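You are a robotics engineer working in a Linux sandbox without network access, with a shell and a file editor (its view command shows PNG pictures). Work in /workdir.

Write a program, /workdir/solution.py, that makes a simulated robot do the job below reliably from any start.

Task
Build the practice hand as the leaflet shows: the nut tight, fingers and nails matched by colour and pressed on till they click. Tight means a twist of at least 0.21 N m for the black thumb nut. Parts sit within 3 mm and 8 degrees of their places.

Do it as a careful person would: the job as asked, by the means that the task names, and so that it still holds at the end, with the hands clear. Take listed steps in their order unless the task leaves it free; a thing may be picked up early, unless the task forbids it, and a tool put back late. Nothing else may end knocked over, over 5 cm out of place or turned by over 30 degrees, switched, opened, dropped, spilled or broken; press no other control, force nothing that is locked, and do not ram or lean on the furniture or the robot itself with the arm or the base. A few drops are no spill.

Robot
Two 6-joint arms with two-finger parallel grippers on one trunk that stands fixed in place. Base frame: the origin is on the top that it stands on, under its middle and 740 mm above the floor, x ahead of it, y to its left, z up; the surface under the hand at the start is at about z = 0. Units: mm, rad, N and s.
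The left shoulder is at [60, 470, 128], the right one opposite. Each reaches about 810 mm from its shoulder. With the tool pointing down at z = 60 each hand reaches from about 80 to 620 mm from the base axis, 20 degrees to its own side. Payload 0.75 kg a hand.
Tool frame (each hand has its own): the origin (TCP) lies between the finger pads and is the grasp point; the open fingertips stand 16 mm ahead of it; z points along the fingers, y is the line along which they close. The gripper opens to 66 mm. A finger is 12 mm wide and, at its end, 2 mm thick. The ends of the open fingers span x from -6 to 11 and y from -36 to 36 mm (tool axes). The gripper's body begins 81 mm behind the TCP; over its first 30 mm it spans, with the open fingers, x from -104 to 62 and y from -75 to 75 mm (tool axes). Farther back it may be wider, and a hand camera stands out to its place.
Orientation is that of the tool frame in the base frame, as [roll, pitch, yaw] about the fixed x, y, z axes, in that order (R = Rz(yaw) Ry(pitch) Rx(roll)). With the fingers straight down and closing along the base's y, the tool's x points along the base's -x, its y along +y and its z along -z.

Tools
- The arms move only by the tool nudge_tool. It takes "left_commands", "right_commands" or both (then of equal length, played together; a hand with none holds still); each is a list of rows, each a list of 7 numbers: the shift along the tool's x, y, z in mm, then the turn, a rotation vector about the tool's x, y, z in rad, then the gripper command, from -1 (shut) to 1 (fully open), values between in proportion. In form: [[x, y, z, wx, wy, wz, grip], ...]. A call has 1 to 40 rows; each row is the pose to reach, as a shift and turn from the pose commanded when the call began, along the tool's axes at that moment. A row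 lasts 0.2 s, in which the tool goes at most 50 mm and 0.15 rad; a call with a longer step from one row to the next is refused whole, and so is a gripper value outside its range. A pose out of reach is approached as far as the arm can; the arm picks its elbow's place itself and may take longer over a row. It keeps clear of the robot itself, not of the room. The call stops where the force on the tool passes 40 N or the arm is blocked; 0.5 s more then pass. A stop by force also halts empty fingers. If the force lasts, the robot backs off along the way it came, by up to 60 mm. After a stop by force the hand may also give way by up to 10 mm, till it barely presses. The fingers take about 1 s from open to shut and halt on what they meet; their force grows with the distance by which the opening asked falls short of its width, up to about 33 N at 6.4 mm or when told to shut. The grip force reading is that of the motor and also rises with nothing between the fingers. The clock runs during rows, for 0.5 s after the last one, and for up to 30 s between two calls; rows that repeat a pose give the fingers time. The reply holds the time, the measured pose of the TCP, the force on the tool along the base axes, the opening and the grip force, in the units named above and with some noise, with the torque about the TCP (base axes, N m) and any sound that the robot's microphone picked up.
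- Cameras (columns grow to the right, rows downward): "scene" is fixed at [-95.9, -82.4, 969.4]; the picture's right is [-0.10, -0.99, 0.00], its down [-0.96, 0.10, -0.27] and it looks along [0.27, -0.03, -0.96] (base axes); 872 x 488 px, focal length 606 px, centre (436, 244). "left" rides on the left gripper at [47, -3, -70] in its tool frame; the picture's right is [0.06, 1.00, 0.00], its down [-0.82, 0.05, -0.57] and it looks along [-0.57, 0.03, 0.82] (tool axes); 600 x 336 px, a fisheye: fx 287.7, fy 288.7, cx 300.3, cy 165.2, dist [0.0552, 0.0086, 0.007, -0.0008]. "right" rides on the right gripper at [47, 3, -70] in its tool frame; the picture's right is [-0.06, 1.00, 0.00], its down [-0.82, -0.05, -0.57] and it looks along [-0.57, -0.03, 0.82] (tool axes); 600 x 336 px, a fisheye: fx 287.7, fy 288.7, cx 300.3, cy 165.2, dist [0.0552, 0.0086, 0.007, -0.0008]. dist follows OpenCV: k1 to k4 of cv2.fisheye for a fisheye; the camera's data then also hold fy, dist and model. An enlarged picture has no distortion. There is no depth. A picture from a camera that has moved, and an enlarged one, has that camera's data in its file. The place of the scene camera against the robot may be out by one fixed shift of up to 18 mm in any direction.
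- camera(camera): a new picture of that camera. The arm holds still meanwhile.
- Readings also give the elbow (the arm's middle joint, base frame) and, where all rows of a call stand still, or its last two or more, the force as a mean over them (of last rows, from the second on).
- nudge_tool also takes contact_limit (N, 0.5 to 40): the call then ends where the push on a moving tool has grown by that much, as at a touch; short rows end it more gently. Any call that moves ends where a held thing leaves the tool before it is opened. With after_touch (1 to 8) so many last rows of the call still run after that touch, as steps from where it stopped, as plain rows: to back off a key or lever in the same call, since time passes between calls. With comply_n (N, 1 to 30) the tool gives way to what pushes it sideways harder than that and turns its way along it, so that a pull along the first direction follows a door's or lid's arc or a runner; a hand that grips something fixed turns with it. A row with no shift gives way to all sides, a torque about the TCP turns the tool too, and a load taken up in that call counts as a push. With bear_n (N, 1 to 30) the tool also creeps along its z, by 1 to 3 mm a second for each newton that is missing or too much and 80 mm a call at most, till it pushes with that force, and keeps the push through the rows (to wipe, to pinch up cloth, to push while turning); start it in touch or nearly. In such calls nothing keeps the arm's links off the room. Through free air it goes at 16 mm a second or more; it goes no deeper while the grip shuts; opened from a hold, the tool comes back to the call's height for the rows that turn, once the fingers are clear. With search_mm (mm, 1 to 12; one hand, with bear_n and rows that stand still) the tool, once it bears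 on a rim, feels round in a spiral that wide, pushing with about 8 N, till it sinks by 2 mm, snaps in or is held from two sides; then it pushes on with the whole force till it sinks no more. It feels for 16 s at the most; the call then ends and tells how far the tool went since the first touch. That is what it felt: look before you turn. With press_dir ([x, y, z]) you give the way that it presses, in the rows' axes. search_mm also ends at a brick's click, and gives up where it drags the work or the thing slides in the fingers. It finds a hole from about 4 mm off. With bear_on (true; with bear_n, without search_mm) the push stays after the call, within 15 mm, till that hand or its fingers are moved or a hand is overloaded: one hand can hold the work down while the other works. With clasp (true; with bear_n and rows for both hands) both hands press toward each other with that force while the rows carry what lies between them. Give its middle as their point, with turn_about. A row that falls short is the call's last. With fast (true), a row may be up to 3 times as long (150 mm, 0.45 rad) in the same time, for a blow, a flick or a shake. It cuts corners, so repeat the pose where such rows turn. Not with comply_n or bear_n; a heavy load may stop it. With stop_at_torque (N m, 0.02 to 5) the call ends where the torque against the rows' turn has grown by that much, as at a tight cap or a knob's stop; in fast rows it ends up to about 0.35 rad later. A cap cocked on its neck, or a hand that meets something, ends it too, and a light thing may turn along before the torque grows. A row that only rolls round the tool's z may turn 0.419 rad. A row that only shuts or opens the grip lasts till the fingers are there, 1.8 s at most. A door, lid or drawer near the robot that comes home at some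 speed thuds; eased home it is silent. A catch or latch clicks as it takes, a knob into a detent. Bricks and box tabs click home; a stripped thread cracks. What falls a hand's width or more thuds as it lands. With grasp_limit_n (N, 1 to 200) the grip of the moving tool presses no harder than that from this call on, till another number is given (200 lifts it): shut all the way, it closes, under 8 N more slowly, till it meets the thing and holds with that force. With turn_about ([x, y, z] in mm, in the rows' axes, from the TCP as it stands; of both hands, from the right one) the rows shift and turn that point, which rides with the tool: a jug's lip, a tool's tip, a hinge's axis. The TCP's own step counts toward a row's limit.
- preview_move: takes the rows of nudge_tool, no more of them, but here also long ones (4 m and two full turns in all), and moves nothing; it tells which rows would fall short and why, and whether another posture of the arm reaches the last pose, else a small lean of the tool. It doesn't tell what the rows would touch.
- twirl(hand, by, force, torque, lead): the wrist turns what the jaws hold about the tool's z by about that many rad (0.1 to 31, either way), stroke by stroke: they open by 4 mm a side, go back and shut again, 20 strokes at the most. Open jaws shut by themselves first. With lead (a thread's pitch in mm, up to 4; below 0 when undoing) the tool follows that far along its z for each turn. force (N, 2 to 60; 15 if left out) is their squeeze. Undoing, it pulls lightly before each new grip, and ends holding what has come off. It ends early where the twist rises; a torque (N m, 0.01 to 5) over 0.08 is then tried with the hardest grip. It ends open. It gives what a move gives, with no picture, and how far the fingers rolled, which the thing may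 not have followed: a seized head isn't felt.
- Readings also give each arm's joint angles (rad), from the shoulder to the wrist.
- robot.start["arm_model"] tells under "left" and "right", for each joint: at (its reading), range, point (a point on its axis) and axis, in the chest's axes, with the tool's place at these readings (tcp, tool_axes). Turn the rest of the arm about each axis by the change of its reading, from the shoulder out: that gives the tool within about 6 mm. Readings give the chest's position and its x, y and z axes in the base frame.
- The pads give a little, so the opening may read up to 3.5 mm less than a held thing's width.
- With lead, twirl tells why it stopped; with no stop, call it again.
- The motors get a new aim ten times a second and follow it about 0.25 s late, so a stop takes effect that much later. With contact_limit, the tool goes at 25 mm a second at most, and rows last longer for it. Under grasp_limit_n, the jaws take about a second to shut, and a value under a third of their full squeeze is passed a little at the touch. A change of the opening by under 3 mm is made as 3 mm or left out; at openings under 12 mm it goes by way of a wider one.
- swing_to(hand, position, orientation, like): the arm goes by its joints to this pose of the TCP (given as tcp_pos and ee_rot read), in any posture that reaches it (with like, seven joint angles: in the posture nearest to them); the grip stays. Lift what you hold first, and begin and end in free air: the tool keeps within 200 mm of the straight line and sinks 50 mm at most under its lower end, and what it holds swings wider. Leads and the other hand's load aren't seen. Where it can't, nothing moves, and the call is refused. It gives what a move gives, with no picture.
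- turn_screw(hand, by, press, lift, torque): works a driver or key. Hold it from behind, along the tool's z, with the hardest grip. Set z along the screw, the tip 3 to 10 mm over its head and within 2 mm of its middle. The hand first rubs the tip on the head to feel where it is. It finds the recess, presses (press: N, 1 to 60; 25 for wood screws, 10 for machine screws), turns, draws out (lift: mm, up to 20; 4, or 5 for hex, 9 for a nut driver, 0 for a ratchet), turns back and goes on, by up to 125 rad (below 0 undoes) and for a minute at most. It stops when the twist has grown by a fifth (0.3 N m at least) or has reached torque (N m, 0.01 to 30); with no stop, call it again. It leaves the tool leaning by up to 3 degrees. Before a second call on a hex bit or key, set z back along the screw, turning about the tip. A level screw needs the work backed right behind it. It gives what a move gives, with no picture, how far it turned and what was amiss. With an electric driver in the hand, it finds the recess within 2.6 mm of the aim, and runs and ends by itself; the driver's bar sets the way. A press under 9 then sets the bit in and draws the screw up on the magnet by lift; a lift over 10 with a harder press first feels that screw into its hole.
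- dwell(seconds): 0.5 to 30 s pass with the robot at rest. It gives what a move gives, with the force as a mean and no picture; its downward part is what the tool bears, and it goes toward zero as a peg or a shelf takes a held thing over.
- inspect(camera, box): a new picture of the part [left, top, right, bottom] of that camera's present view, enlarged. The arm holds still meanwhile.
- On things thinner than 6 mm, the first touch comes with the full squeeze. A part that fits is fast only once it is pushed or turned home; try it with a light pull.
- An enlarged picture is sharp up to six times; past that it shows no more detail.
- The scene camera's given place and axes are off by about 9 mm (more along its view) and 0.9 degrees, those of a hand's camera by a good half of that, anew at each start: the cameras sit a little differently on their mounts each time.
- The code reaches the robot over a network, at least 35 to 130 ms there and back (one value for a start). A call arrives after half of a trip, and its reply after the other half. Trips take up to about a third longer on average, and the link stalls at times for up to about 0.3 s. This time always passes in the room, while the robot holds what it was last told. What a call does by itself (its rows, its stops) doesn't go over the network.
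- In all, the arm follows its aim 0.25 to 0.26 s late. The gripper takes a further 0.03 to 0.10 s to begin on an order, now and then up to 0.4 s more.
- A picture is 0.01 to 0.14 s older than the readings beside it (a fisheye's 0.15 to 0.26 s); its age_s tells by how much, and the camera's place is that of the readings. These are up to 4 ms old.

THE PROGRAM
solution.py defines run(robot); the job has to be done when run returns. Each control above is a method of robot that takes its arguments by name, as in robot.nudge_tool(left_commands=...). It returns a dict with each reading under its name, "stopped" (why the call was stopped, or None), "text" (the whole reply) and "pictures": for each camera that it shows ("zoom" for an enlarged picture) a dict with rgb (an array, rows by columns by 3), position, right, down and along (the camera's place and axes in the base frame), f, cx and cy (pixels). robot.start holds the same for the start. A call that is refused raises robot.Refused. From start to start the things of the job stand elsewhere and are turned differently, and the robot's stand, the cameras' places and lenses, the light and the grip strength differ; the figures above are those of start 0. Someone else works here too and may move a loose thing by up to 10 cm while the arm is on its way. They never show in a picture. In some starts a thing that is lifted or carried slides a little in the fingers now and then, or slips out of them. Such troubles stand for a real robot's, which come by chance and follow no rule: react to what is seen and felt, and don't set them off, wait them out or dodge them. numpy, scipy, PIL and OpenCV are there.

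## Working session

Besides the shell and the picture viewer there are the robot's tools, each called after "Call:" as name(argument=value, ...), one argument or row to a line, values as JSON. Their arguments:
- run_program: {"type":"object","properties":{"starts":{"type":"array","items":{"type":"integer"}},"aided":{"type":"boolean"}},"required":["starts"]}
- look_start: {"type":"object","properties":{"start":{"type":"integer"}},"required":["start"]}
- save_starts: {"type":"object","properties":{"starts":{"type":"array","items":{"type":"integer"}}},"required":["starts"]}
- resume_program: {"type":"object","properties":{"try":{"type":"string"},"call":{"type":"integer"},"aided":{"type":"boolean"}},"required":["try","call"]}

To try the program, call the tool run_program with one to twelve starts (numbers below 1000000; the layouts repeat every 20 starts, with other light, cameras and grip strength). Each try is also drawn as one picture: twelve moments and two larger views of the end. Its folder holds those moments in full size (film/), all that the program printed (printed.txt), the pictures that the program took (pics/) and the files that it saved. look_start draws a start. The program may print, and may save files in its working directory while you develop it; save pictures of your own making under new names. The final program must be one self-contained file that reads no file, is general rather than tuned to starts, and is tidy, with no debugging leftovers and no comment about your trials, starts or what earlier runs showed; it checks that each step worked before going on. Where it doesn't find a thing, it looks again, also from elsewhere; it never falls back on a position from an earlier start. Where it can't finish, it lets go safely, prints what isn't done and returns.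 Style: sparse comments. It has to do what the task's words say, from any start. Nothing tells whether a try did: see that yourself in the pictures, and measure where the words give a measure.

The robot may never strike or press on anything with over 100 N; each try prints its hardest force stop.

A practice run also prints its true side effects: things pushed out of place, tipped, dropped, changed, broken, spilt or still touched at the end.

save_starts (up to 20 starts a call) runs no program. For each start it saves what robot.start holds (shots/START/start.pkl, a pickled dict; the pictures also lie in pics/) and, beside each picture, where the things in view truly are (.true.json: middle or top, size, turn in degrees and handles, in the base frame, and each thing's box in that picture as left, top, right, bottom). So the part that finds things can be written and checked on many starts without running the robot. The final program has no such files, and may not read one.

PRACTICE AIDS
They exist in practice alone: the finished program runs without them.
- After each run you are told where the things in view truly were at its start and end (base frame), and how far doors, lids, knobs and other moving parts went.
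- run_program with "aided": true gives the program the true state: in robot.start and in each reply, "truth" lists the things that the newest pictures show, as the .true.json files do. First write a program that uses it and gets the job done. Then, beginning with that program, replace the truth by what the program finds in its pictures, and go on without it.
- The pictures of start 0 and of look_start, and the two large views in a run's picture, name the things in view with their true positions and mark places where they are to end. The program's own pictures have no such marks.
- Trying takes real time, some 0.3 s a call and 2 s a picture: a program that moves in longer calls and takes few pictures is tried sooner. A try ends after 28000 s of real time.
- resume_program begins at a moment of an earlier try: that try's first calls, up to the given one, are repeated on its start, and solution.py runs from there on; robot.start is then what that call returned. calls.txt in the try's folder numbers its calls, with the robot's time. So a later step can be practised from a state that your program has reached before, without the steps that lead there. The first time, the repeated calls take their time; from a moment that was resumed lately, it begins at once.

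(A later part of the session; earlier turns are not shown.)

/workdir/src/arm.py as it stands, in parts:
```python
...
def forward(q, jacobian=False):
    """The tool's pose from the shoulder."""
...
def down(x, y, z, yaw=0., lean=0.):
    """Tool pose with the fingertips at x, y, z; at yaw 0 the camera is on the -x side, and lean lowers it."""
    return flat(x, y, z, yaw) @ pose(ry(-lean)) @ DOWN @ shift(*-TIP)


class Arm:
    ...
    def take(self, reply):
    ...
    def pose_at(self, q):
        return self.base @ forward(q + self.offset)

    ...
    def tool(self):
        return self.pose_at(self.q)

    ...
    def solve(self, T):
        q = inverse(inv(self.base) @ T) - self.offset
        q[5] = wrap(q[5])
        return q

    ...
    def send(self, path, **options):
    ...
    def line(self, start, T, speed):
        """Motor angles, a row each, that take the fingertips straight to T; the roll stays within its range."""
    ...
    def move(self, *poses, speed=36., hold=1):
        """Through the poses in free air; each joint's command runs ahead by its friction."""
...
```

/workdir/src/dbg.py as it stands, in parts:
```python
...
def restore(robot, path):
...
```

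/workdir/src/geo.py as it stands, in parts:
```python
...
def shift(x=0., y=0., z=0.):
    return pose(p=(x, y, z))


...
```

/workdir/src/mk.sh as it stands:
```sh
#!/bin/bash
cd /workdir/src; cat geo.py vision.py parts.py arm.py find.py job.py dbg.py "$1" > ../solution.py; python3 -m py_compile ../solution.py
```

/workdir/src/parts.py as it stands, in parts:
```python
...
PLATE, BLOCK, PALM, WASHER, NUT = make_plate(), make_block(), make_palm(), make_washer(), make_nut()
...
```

Call:
resume_program(
  try="008_start9",
  call=35,
)

```text
start 9: the program ran to its end; ended at 337 s after 302 calls; force stops 0; side effects: none; picture: runs/010_start9/film.png
truly, at the start (base frame, mm): black trainer plate middle [231.0, -41.0, 44.0], turned -90.0 degrees; pink wrist block middle [110.0, 251.0, 18.0], turned -155.0 degrees; practice palm middle [275.0, 179.0, 19.0], turned -90.0 degrees; wrist washer middle [233.0, 94.0, 17.0], turned -90.0 degrees; black thumb nut middle [163.0, 93.0, 16.0], turned -90.0 degrees; practice thumb middle [287.0, -198.0, 16.0], turned 58.0 degrees; index finger middle [131.0, -207.0, 16.0], turned 24.0 degrees; middle finger middle [340.0, -211.0, 16.0], turned 8.0 degrees; ring finger middle [183.0, -209.0, 16.0], turned -8.0 degrees; little finger middle [235.0, -200.0, 16.0], turned -24.0 degrees; blue false nail middle [185.0, -304.0, 22.0], turned 58.0 degrees; green false nail middle [339.0, -302.0, 22.0], turned 24.0 degrees; yellow false nail middle [235.0, -302.0, 22.0], turned 8.0 degrees; orange false nail middle [288.0, -301.0, 22.0], turned -8.0 degrees; pink false nail middle [133.0, -304.0, 22.0], turned -24.0 degrees; teal face towel middle [375.0, 419.0, 22.0], its own corners [[468.0, 492.0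, 5.0], [379.0, 391.0, 3.0], [439.0, 387.0, 14.0], [277.0, 532.0, 3.0]], 24% lying open
truly, at the end (base frame, mm): black trainer plate middle [231.0, -41.0, 44.0], turned -90.0 degrees; pink wrist block middle [110.0, 251.0, 18.0], turned -155.0 degrees; practice palm middle [275.0, 179.0, 19.0], turned -90.0 degrees; wrist washer middle [233.0, 94.0, 17.0], turned -90.0 degrees; black thumb nut middle [163.0, 93.0, 16.0], turned -90.0 degrees; practice thumb middle [287.0, -198.0, 16.0], turned 58.0 degrees; index finger middle [131.0, -207.0, 16.0], turned 24.0 degrees; middle finger middle [340.0, -211.0, 16.0], turned 8.0 degrees; ring finger middle [183.0, -209.0, 16.0], turned -8.0 degrees; little finger middle [235.0, -200.0, 16.0], turned -24.0 degrees; blue false nail middle [185.0, -304.0, 22.0], turned 58.0 degrees; green false nail middle [339.0, -302.0, 22.0], turned 24.0 degrees; yellow false nail middle [235.0, -302.0, 22.0], turned 8.0 degrees; orange false nail middle [288.0, -301.0, 22.0], turned -8.0 degrees; pink false nail middle [133.0, -304.0, 22.0], turned -24.0 degrees; hand parts board middle [234.0, -41.0, 11.0], turned -90.0 degrees
```

```bash
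cd /workdir/dev; cat > id1.py <<'E'
import numpy as np,cv2
D=np.load('../runs/010_start9/D.npy'); n=41
im=np.full((1000,1500,3),255,np.uint8)
for j in range(6):
    d=D[j*n:(j+1)*n]; a=d[:,1+j]*1000; q=d[:,7+j]*1000; tr=d[:,25+j]*1000; q2=d[:,19+j]*1000
    s=220/abs(a).max(); c=np.array([250+500*(j%3),250+500*(j//3)]); m=q.mean()
    P=(c+np.c_[a,-(q-m)]*s).astype(int); cv2.polylines(im,[P],False,(200,0,0),1,cv2.LINE_AA)
    for p in P: cv2.circle(im,tuple(map(int,p)),2,(200,0,0),-1)
    ok=np.isfinite(tr); P=(c+np.c_[a[ok],-(tr[ok]-np.mean(tr[ok]-q[ok])-m)]*s).astype(int); cv2.polylines(im,[P],False,(0,0,220),1,cv2.LINE_AA)
    cv2.line(im,tuple(c+[-220,220]),tuple(c+[220,-220]),(200,200,200)); cv2.putText(im,f'j{j} amp {abs(a).max():.0f} mean {m:.1f}',tuple(c-[230,220]),0,.6,(0,0,0))
cv2.imwrite('../v/a.png',im)
np.set_printoptions(precision=1,suppress=True,linewidth=220)
for j in range(6): print(j,'q of joint at all steps', D[::6,7+j]*1000)
E
python3 id1.py
```

```text
0 q of joint at all steps [ 3.2  3.5  7.8  3.6 -1.8 -4.5 -4.6  2.2  2.1 -0.9 -0.5 -0.5 -0.3 -0.5 -0.4 -0.8 -1.5 -1.1 -0.7 -1.   0.2 -1.   0.9  0.9 -1.4 -1.5 -2.7 -0.6  1.8  0.8  0.4 -0.   0.5  0.3  0.1  0.3  0.2  0.   0.8  1.1  1.2]
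1 q of joint at all steps [ 1.3  3.5  7.3  8.2 10.3  9.  11.1 11.2 25.6 36.9 36.9 28.  11.1  8.9 10.1 10.4 11.8 12.2 13.7 13.9 13.6 14.1 15.1 15.2 16.2 15.9 16.1 17.2 16.1 16.1 16.8 15.7 16.6 17.2 16.2 17.1 17.5 17.9 18.9 17.8 18.4]
2 q of joint at all steps [  4.1   8.2   5.8   6.2   6.8  10.1   9.1   6.2   4.5   2.1   0.3   2.2   3.8   6.2   6.5  17.6  22.4   9.6  -2.7 -10.7   2.3   2.7   0.9   1.1   1.6   2.9   3.3   2.4   4.4   5.6   3.6   5.3   1.8   2.6   5.2   2.5
   1.8   1.1  -0.2   1.8   0.8]
3 q of joint at all steps [-6.2 -5.3 -5.   0.9  0.2 -0.1  0.3 -2.6 -1.3  0.8 -1.1 -0.1 -0.4 -0.   1.3  2.3  0.9  1.   1.   2.3 -2.6  1.3  4.   5.3  5.5 -3.  -3.1 -3.7  1.  -0.4  0.9  0.5  0.2  1.2 -0.5 -1.5 -0.9 -0.8 -1.7 -2.5 -2.5]
4 q of joint at all steps [ -0.3  -3.1  -2.3  -1.7  -2.6  -6.8  -5.6  -0.6  -1.2   5.3   3.4   1.1   1.5  -2.7  -1.6  -3.3  -2.5   0.4   1.7  -0.6  -5.5   1.2   4.    3.1   3.7   2.1   1.5   3.2   1.8  20.1  14.4   2.1 -10.2 -14.5  -1.8   3.9
   2.3   2.6   4.8   2.5   2.9]
5 q of joint at all steps [ 4.8  1.   2.2 -1.7 -1.8  1.6  3.3  3.   4.5 -0.1  1.9  0.5  1.7  1.5  1.2  2.6  1.4  2.6  2.9  2.2  4.   1.6  4.6  2.3 -0.1  1.3  0.1  0.5  3.4  0.7 -0.  -0.2  0.5  0.1 -1.7  5.7  5.4  7.2  2.2 -2.2 -2.1]
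```

View /workdir/v/a.png

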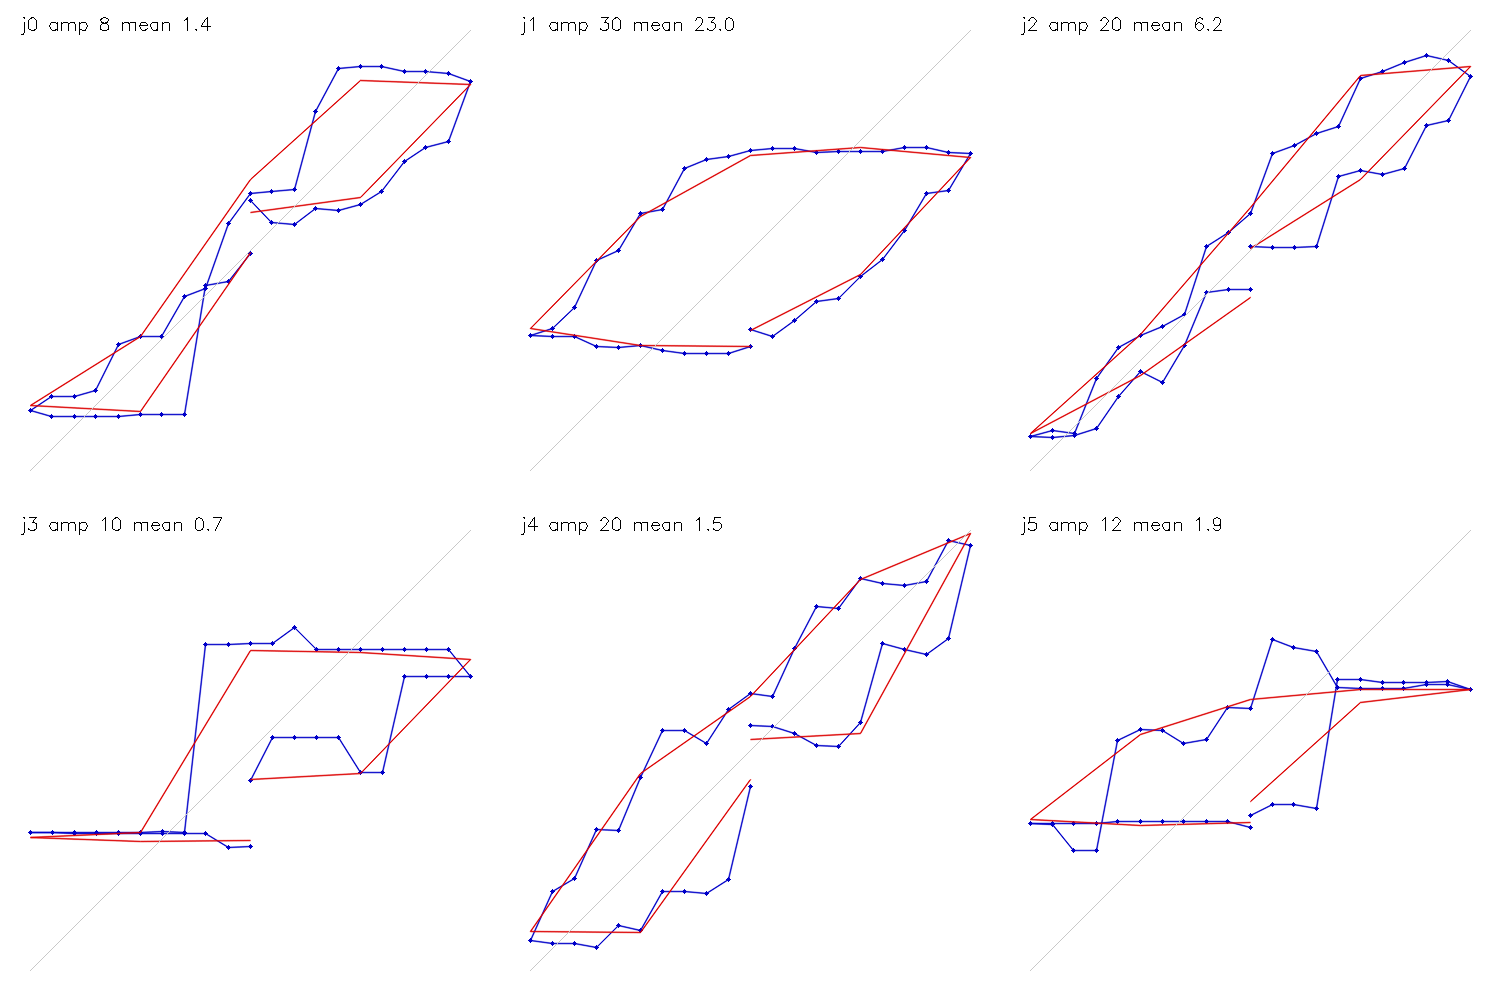

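```bash
cd /workdir/dev; cat > id2.py <<'E'
import numpy as np,pickle
np.set_printoptions(precision=1,suppress=True,linewidth=220)
D=np.load('../runs/010_start9/D.npy'); L=[l for l in pickle.load(open('../runs/010_start9/log.pkl','rb')) if l[0]=='nudge_tool'][2:]
Q=np.array([l[2]['right_joint angles'] for l in L])[:,[0,1,3,4,5,6]]*1000; P=np.array([l[2]['right_tcp_pos'] for l in L]); Q-=Q[0]; P-=P[0]
for j in (3,5,0):
    print('joint',j)
    for i in range(j*41,j*41+41): print(f'{D[i,1+j]*1000:6.1f}',Q[i].round().astype(int),P[i],end=' || ' if i%2==(j*41)%2 else '\n')
    print()
E
python3 id2.py
```

```text
joint 3
   0.0 [-2 14 -3  5  3 -2] [ 0.3 -0.3 -5.1] ||    1.0 [-2 14 -3  5  3 -2] [ 0.4 -0.3 -5.2]
   2.0 [-2 14 -3  5  3 -2] [ 0.4 -0.3 -5.2] ||    3.0 [-2 14 -3  5  3 -2] [ 0.3 -0.3 -5.2]
   4.0 [-2 14 -3  7  3 -2] [ 0.2 -0.2 -5.2] ||    5.0 [-2 16 -3  7  3 -2] [ 0.1 -0.2 -5.2]
   6.0 [-2 16 -3  7  3 -2] [ 0.  -0.2 -5.3] ||    7.0 [-2 16 -3 10  5 -2] [-1.   0.1 -5.1]
   8.0 [-2 16 -3 10  5 -2] [-1.   0.1 -5.1] ||    9.0 [-2 16 -3 10  5 -2] [-1.   0.1 -5.1]
  10.0 [-2 16 -3 10  5 -2] [-1.1  0.2 -5.1] ||    9.0 [-2 16 -3 10  5 -2] [-1.1  0.2 -5.1]
   8.0 [-2 16 -3 12  5 -2] [-1.1  0.2 -5.1] ||    7.0 [-2 16 -3 12  5 -2] [-1.2  0.2 -5.2]
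   6.0 [-2 16 -3 12  5 -2] [-1.2  0.2 -5.2] ||    5.0 [-2 16 -3 12  5 -2] [-1.2  0.3 -5.2]
   4.0 [-2 16 -3 12  5 -2] [-1.2  0.2 -5.3] ||    3.0 [-2 16 -3 12  5 -2] [-1.2  0.2 -5.3]
   2.0 [-2 16 -3 12  5 -2] [-1.2  0.1 -5.4] ||    1.0 [-4 16 -3 12  5 -5] [-0.6 -0.2 -5.5]
   0.0 [-4 16 -3 12  5 -5] [-0.6 -0.2 -5.6] ||   -1.0 [-4 16 -3 12  5 -5] [-0.4 -0.3 -5.8]
  -2.0 [-4 16 -3 12  5 -5] [-0.3 -0.3 -5.8] ||   -3.0 [-4 16 -3  3  3 -5] [ 1.2 -0.7 -5.9]
  -4.0 [-4 16 -3  3  3 -5] [ 1.2 -0.7 -5.8] ||   -5.0 [-4 16 -3  3  3 -5] [ 1.2 -0.7 -5.9]
  -6.0 [-4 16 -3  3  3 -5] [ 1.2 -0.8 -6. ] ||   -7.0 [-4 16 -3  3  3 -5] [ 1.2 -0.9 -6. ]
  -8.0 [-4 16 -1  3  3 -5] [ 1.2 -0.9 -6.1] ||   -9.0 [-4 16 -1  3  3 -5] [ 1.3 -0.9 -6.1]
 -10.0 [-4 16 -3  3  3 -5] [ 1.3 -0.9 -6. ] ||   -9.0 [-4 16 -3  3  3 -5] [ 1.6 -0.9 -6. ]
  -8.0 [-4 16 -1  3  3 -5] [ 1.7 -1.  -6.1] ||   -7.0 [-4 16 -1  3  3 -5] [ 1.7 -1.1 -6.2]
  -6.0 [-4 16 -1  3  3 -5] [ 1.7 -1.  -6.2] ||   -5.0 [-4 16 -1  3  3 -5] [ 1.7 -1.  -6.2]
  -4.0 [-4 16 -1  3  3 -5] [ 1.6 -1.1 -6.3] ||   -3.0 [-4 18 -1  3  3 -5] [ 1.6 -1.1 -6.3]
  -2.0 [-2 16 -1  3  3 -5] [ 0.9 -0.9 -6.4] ||   -1.0 [-2 16 -1  3  3 -5] [ 0.9 -0.9 -6.4]
   0.0 [-2 18 -1  3  3 -5] [ 0.6 -0.7 -6.3] || 
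joint 5
   0.0 [-2 18  0  5  0 -7] [ 0.1 -0.4 -6.7] ||    1.2 [-2 18  0  5  3 -7] [ 0.  -0.8 -6.6]
   2.4 [-2 18 -1  5  3 -7] [ 0.  -0.8 -6.6] ||    3.6 [-2 18 -1  5  3 -7] [ 0.1 -0.8 -6.5]
   4.8 [-2 18 -1  5  3  0] [ 0.1 -0.8 -6.5] ||    6.0 [-2 18 -1  5  3  0] [ 0.1 -0.8 -6.4]
   7.2 [-2 18 -1  5  3  0] [ 0.2 -0.7 -6.4] ||    8.4 [-2 18 -1  5  3  0] [ 0.2 -0.7 -6.4]
   9.6 [-2 18 -1  5  3  0] [ 0.2 -0.7 -6.4] ||   10.8 [-2 18 -1  5  3  0] [ 0.2 -0.6 -6.3]
  12.0 [-2 18 -1  5  3  0] [ 0.2 -0.6 -6.3] ||   10.8 [-2 18 -3  5  3  0] [ 0.2 -0.3 -6.4]
   9.6 [-2 18 -3  5  3  0] [ 0.2 -0.3 -6.4] ||    8.4 [-2 18 -3  5  3  0] [ 0.3 -0.3 -6.4]
   7.2 [-2 18 -3  5  3  0] [ 0.3 -0.3 -6.4] ||    6.0 [-2 18 -3  5  3  0] [ 0.3 -0.3 -6.4]
   4.8 [-2 18 -3  5  3  0] [ 0.3 -0.2 -6.4] ||    3.6 [-2 18 -3  5  3  2] [ 0.3 -0.2 -6.4]
   2.4 [-2 18 -3  5  5  2] [ 0.2 -0.2 -6.4] ||    1.2 [-2 18 -3  5  5  2] [ 0.2 -0.2 -6.4]
   0.0 [-2 18 -3  5  5  0] [ 0.1 -0.3 -6.4] ||   -1.2 [-2 18 -3  5  5  0] [ 0.1 -0.2 -6.4]
  -2.4 [-2 18 -3  5  5 -2] [ 0.  -0.2 -6.4] ||   -3.6 [-2 18 -3  5  5 -2] [ 0.1 -0.2 -6.4]
  -4.8 [-2 20 -3  5  5 -2] [ 0.1 -0.2 -6.4] ||   -6.0 [-2 20 -3  5  5 -4] [ 0.1 -0.2 -6.5]
  -7.2 [-2 18 -3  3  5 -4] [ 0.  -0.3 -6.5] ||   -8.4 [-2 20 -3  3  5 -7] [ 0.1 -0.3 -6.6]
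  -9.6 [-2 20 -3  3  5 -7] [ 0.1 -0.3 -6.5] ||  -10.8 [-2 20 -3  3  5 -7] [ 0.1 -0.3 -6.5]
 -12.0 [-2 20 -3  3  5 -7] [ 0.1 -0.2 -6.5] ||  -10.8 [ 0 20 -3  3  5 -7] [ 0.1 -0.2 -6.5]
  -9.6 [ 0 20 -3  3  5 -7] [ 0.1 -0.2 -6.5] ||   -8.4 [ 0 20 -3  3  5 -7] [ 0.1 -0.2 -6.5]
  -7.2 [ 0 20 -3  3  5 -7] [ 0.1 -0.1 -6.5] ||   -6.0 [ 0 20 -3  3  5 -7] [ 0.1 -0.1 -6.5]
  -4.8 [ 0 20 -3  3  5 -7] [ 0.1 -0.1 -6.5] ||   -3.6 [ 0 20 -3  3  5 -7] [ 0.1 -0.1 -6.5]
  -2.4 [ 0 20 -3  3  5 -7] [ 0.1 -0.1 -6.5] ||   -1.2 [ 0 20 -3  3  5 -7] [ 0.1 -0.1 -6.5]
   0.0 [ 0 20  2  3 -4 -7] [ 0.2 -0.1 -8.1] || 
joint 0
   0.0 [0 0 0 0 0 0] [0. 0. 0.] ||    0.8 [0 2 2 0 0 0] [ 0.3 -0.2 -0.4]
   1.6 [ 0  2  2  0 -2  0] [ 0.3 -0.3 -0.6] ||    2.4 [ 1  4  2  0 -2  0] [-0.1 -0.5 -1.6]
   3.2 [ 1  4  2  0 -2  0] [-0.2 -0.5 -1.8] ||    4.0 [ 1  4  2  0 -2  0] [-0.3 -0.5 -1.9]
   4.8 [ 1  6  2  2 -2 -5] [-0.5 -0.5 -2.1] ||    5.6 [ 1  7  2  2 -2 -5] [-0.9  0.  -2.9]
   6.4 [ 3  7  2  2  0 -5] [-1.1  0.1 -2.9] ||    7.2 [ 3  7  2  2  0 -5] [-1.2  0.1 -3. ]
   8.0 [ 5  7  0  2  0 -5] [-2.1  0.4 -3.1] ||    7.2 [ 5  7  0  2  0 -5] [-2.2  0.5 -3.1]
   6.4 [ 5  9  0  2  0 -5] [-2.2  0.6 -3.1] ||    5.6 [ 5  9  0  2  0 -5] [-2.2  0.6 -3.2]
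   4.8 [ 5  9  0  2  0 -5] [-2.2  0.5 -3.3] ||    4.0 [ 5  9  0  2  0 -5] [-2.2  0.5 -3.5]
   3.2 [ 5  9  0  2  0 -5] [-2.2  0.4 -3.6] ||    2.4 [ 3  9  0  2  0 -7] [-1.6  0.  -3.5]
   1.6 [ 1  9  0  5 -2 -7] [-1.6  0.1 -3.6] ||    0.8 [ 1  9  2  7 -2 -7] [-1.6  0.  -3.8]
   0.0 [ 1  9  2  7 -2 -7] [-1.6 -0.1 -4. ] ||   -0.8 [ 0  9  2  7 -2 -7] [-1.  -0.2 -4.4]
  -1.6 [-2 11  2  7 -2 -7] [ 0.  -0.5 -4.3] ||   -2.4 [-2 11  2  7 -2 -7] [ 0.1 -0.6 -4.4]
  -3.2 [-4 11  4  7 -2 -7] [ 0.7 -0.8 -4.7] ||   -4.0 [-4 11  4  7 -2 -7] [ 0.7 -0.8 -4.8]
  -4.8 [-4 11  4  7 -2 -7] [ 0.8 -0.9 -4.9] ||   -5.6 [-6 11  4  7 -2 -9] [ 1.4 -1.4 -4.8]
  -6.4 [-6 11  4  7 -4 -4] [ 1.5 -1.3 -4.9] ||   -7.2 [-6 11  4  7 -4 -4] [ 1.5 -1.3 -5. ]
  -8.0 [-7 11  4  7 -6 -4] [ 1.8 -1.3 -5.1] ||   -7.2 [-7 11  6  7 -6 -4] [ 1.8 -1.4 -5.3]
  -6.4 [-7 11  6  7 -6 -4] [ 1.8 -1.4 -5.5] ||   -5.6 [-7 11  6  7 -6 -4] [ 1.8 -1.4 -5.6]
  -4.8 [-7 11  6  7 -6 -4] [ 1.8 -1.4 -5.6] ||   -4.0 [-7 11  6  7 -6 -4] [ 1.8 -1.3 -5.6]
  -3.2 [-7 11  6  7 -6 -2] [ 1.8 -1.3 -5.7] ||   -2.4 [-7 11  6  7 -6 -2] [ 1.8 -1.3 -5.7]
  -1.6 [-2 11  4  3  0 -2] [ 0.3 -1.5 -5.6] ||   -0.8 [-2 13  4  3  0 -2] [ 0.3 -1.3 -5.4]
   0.0 [ 0 13  2  3  1 -2] [-0.1 -1.1 -5.3] || 
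```

```bash
cd /workdir/src; cat > t_id.py <<'E'
def test(robot):
    job = restore(robot, '/workdir/runs/008_start9/st_cal.pkl'); arm = job.right
    arm.move(job.at[PLATE] @ down(-110,-20,130)); arm.move(job.at[PLATE] @ down(-110,-20,100))
    q0 = arm.aim.copy(); T0 = arm.pose_at(q0); out = {}
    at = lambda d: arm.solve(shift(*d) @ T0)
    def rec(tag): out.setdefault(tag, []).append([*(arm.q-q0)*1000, *(arm.tool[:3,3]-T0[:3,3])])
    for k in range(20): arm.send([q0,q0]); rec('hold')
    for k in range(8): arm.send([at((0,0,25))]*3+[q0,q0]); rec('jump')
    for k in range(8): arm.send([at((0,0,25))]*3+[at((0,0,z)) for z in (18,12,8,5,3,2,1,0,0)]); rec('slow')
    amp = np.array([8,30,14,14,14,14])/1000
    for k in range(8): arm.send([q0+amp*a for a in (1,1,-.8,-.8,.6,.6,-.4,-.4,.2,.2,0,0)]); rec('dither')
    for k in range(12): arm.send([at((k*.3,0,0))+amp*a for a in (1,1,-.8,-.8,.6,.6,-.4,-.4,.2,.2,0,0)]); rec('ditherx')
    for k in range(12): arm.send([at((k*.3,0,12))]*3+[at((k*.3,0,0))]*2); rec('jumpx')
    for k in range(12): arm.send([at((0,k*.3,12))]*3+[at((0,k*.3,0))]*2); rec('jumpy')
    for k in range(6): arm.take(robot.dwell(seconds=3)); rec('dwell')
    for k in range(8):
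        arm.send([at((0,0,12))]*3); T = arm.shoulder @ forward(q0)
        arm.take(robot.swing_to(hand='right', position=T[:3,3].tolist(), orientation=Rot.from_matrix(T[:3,:3]).as_euler('xyz').tolist())); arm.aim = q0.copy(); rec('swing')
    pickle.dump(out, open('D.pkl','wb'))
E
./mk.sh t_id.py
```

```text
(no output)
```

Call:
resume_program(
  try="008_start9",
  call=35,
)

```text
start 9: the program ran to its end; ended at 275 s after 104 calls; force stops 0; side effects: none; picture: runs/011_start9/film.png
truly, at the start (base frame, mm): black trainer plate middle [231.0, -41.0, 44.0], turned -90.0 degrees; pink wrist block middle [110.0, 251.0, 18.0], turned -155.0 degrees; practice palm middle [275.0, 179.0, 19.0], turned -90.0 degrees; wrist washer middle [233.0, 94.0, 17.0], turned -90.0 degrees; black thumb nut middle [163.0, 93.0, 16.0], turned -90.0 degrees; practice thumb middle [287.0, -198.0, 16.0], turned 58.0 degrees; index finger middle [131.0, -207.0, 16.0], turned 24.0 degrees; middle finger middle [340.0, -211.0, 16.0], turned 8.0 degrees; ring finger middle [183.0, -209.0, 16.0], turned -8.0 degrees; little finger middle [235.0, -200.0, 16.0], turned -24.0 degrees; blue false nail middle [185.0, -304.0, 22.0], turned 58.0 degrees; green false nail middle [339.0, -302.0, 22.0], turned 24.0 degrees; yellow false nail middle [235.0, -302.0, 22.0], turned 8.0 degrees; orange false nail middle [288.0, -301.0, 22.0], turned -8.0 degrees; pink false nail middle [133.0, -304.0, 22.0], turned -24.0 degrees; teal face towel middle [375.0, 419.0, 22.0], its own corners [[468.0, 492.0, 5.0], [379.0, 391.0, 3.0], [439.0, 387.0, 14.0], [277.0, 532.0, 3.0]], 24% lying open
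truly, at the end (base frame, mm): black trainer plate middle [231.0, -41.0, 44.0], turned -90.0 degrees; pink wrist block middle [110.0, 251.0, 18.0], turned -155.0 degrees; practice palm middle [275.0, 179.0, 19.0], turned -90.0 degrees; wrist washer middle [233.0, 94.0, 17.0], turned -90.0 degrees; black thumb nut middle [163.0, 93.0, 16.0], turned -90.0 degrees; practice thumb middle [287.0, -198.0, 16.0], turned 58.0 degrees; index finger middle [131.0, -207.0, 16.0], turned 24.0 degrees; middle finger middle [340.0, -211.0, 16.0], turned 8.0 degrees; ring finger middle [183.0, -209.0, 16.0], turned -8.0 degrees; little finger middle [235.0, -200.0, 16.0], turned -24.0 degrees; blue false nail middle [185.0, -304.0, 22.0], turned 58.0 degrees; green false nail middle [339.0, -302.0, 22.0], turned 24.0 degrees; yellow false nail middle [235.0, -302.0, 22.0], turned 8.0 degrees; orange false nail middle [288.0, -301.0, 22.0], turned -8.0 degrees; pink false nail middle [133.0, -304.0, 22.0], turned -24.0 degrees; hand parts board middle [234.0, -41.0, 11.0], turned -90.0 degrees
```

```bash
cd /workdir/dev; python3 -c "
import pickle,numpy as np
np.set_printoptions(precision=1,suppress=True,linewidth=220)
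for k,v in pickle.load(open('../runs/011_start9/D.pkl','rb')).items():
    v=np.array(v); print(k)
    for j,n in enumerate('q0 q1 q2 q3 q4 q5 x y z'.split()): print('  ',n,' '.join(f'{x:5.1f}' if j>5 else f'{x:5.0f}' for x in v[:,j]))
"
```

```text
hold
   q0     3     2     2     1     1     1     1     2     2     2     1     1     1     1     1     1     1     1     1     1
   q1     3     3     3     4     4     4     5     6     6     6     6     6     7     7     7     7     8     8     8     8
   q2     1     3     3     2     3     4     4     2     3     3     4     5     4     4     5     5     5     5     5     5
   q3    -6    -6    -6    -5    -5    -5    -5    -6    -6    -6    -6    -5    -5    -5    -5    -6    -6    -6    -6    -6
   q4     4     3     2     4     3     2     2     4     3     3     2     2     4     3     3     3     2     2     2     1
   q5     7     7     5     5     5     6     6     7     7     7     6     6     6     6     6     6     6     6     6     6
   x  -0.3  -0.2  -0.2  -0.1  -0.0  -0.0  -0.0  -0.1  -0.1  -0.1  -0.0  -0.1  -0.1  -0.1  -0.1  -0.1  -0.0  -0.0   0.1   0.1
   y  -1.0  -1.3  -1.4  -1.5  -1.6  -1.7  -1.7  -1.6  -1.7  -1.7  -1.8  -2.0  -2.0  -2.1  -2.1  -2.1  -1.9  -1.9  -2.0  -2.0
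   z  -1.7  -2.0  -2.3  -2.5  -2.8  -3.0  -3.2  -3.3  -3.5  -3.7  -3.8  -4.0  -4.1  -4.3  -4.4  -4.5  -4.7  -4.8  -4.9  -5.0
jump
   q0    -0     1     0     1     1     1     1     2
   q1     8     8     8     7     8     8     8     8
   q2    -1     5    -4     1     6     3     7    -2
   q3    -5    -6    -5    -6    -6    -6    -6    -6
   q4     6     1     4     2     2     4     0     3
   q5     5     6     5     7     5     5     5     6
   x   0.7   0.1   0.8   0.3   0.0   0.1   0.0   0.2
   y  -1.4  -2.0  -0.1  -0.9  -2.2  -1.9  -2.1  -0.3
   z  -3.1  -5.0  -2.6  -3.5  -5.2  -4.3  -5.2  -2.9
slow
   q0     2     1     2     2     1     1     1     1
   q1     8     9     8     8     7     8    10     9
   q2    -4    -0     0     0    -1     4    -1     2
   q3    -4    -3    -4    -4    -4    -2    -3    -3
   q4     6     4     3     2     4    -0     5     3
   q5     5     3     4     5     5     3     3     3
   x  -0.1  -0.2  -0.1  -0.1  -0.0  -0.3  -0.1  -0.2
   y  -0.2  -1.0  -0.7  -0.6  -0.5  -1.0  -0.8  -1.1
   z  -2.4  -3.9  -3.6  -3.4  -2.9  -4.6  -4.0  -4.5
dither
   q0    -3    -2    -1     2    -1    -2    -2    -0
   q1    19    23    21    26    21    20    21    15
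   q2     5     6     1     0     4     5     6     7
   q3     2     4     2     2     3     0     3    -1
   q4     3    -1     4     6     3     1     1     6
   q5    -3    -2    -1     5    -0    -1     2     1
   x   0.0  -0.6  -0.5  -1.9  -0.9   0.0  -0.6  -1.0
   y  -2.5  -1.7  -1.4  -1.1  -1.9  -2.0  -2.2  -3.3
   z  -9.9 -12.0  -9.7 -11.4 -10.4 -10.4 -10.9  -8.8
ditherx
   q0    -2    -1    -1    -2    -5    -4    -7    -5    -7    -8    -7    -9
   q1    23    17    15    19    22    22    27    26    26    19    23    23
   q2     4     9    11     5     8    -1    -0    -2     2     3    -0     0
   q3     3     0     3     3    -1     0     1     3     3     1     2     3
   q4     4     0    -1     6    -2     5     6     4     0     1     4     7
   q5    -0     0    -1    -3     0    -4    -3    -6    -6    -7    -5    -8
   x  -0.4  -0.8  -1.1  -0.6   1.3   1.3   2.4   1.3   2.0   2.6   2.3   2.7
   y  -2.3  -2.8  -2.9  -2.9  -2.8  -1.6  -2.4  -1.4  -1.6  -2.4  -2.0  -2.8
   z -11.2 -10.0  -9.6  -9.8 -12.2  -9.5 -11.9 -11.1 -11.9  -9.6 -10.2 -10.2
jumpx
   q0    -1    -0    -1    -1    -1    -2    -1    -5    -6    -6    -6    -7
   q1    22    21    21    22    20    20    19    19    19    19    20    20
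   q2     5     1    -6    -6    -1    -0     3     3    -3    -3   -11   -12
   q3    -0    -1    -1    -1    -1    -1    -1    -1    -1     0     0    -0
   q4     1     3     8     7     4     4     2     1     5     4     7     9
   q5     1     3     2     2     2     1     2    -2    -3    -4    -4    -4
   x  -0.1   0.0   0.5   0.5   0.2   0.5   0.3   1.9   2.2   2.4   3.0   3.3
   y  -2.0  -1.2  -0.4  -0.3  -1.1  -1.2  -1.7  -2.1  -1.3  -1.0   0.3   0.2
   z -11.1  -9.5  -7.6  -8.1  -8.6  -8.8  -9.3  -9.4  -7.8  -7.4  -5.7  -5.6
jumpy
   q0    -0    -0    -1    -0    -0    -0     0     0    -0     0     0     1
   q1    19    19    19    19    19    19    19    18    18    18    19    19
   q2    -4    -3    -5    -7    -4    -8   -13   -10   -14   -15   -14   -15
   q3    -1    -1     0     0    -1    -1    -1    -1    -0    -0     0     0
   q4     8     7     5     7     8     7    10     8    10     9    12    12
   q5     1     1    -0    -0     1     1     1     1    -1    -0     0     1
   x  -0.0  -0.1   0.2   0.2  -0.0   0.5   0.5   0.4   0.6   0.6   0.4  -0.1
   y  -0.8  -0.9  -0.0   0.1  -0.8   0.5   1.2   0.9   1.4   1.9   1.3   1.5
   z  -7.3  -7.8  -7.0  -6.4  -7.4  -6.2  -4.6  -5.1  -3.9  -3.6  -4.3  -4.2
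dwell
   q0     2     2     2     2     2     2
   q1    20    19    21    21    21    21
   q2   -12   -10   -12   -10   -10    -9
   q3    -0     1     0     0     0     0
   q4    11     9    11    10     9     9
   q5     2     2     2     2     3     3
   x  -0.5  -0.6  -0.5  -0.6  -0.7  -0.8
   y   1.1   0.9   0.9   0.8   0.9   0.8
   z  -5.1  -5.6  -5.9  -6.2  -6.4  -6.5
swing
   q0     2     1     1     1     1    -0     0    -0
   q1    20    20    18    18    19    18    17    17
   q2    -2    -2     0    -1    -3    -1    -2    -1
   q3     1     1    -0    -0    -0     1    -0     0
   q4     5     6     3     5     6     5     6     4
   q5     2     2     2     3     3     2     2     2
   x  -1.2  -1.1  -0.8  -0.5  -0.5  -0.4  -0.3  -0.1
   y  -0.5  -0.7  -0.7  -0.7  -0.5  -0.9  -0.8  -0.7
   z  -8.6  -8.2  -8.0  -7.5  -7.4  -7.5  -7.0  -7.0
```

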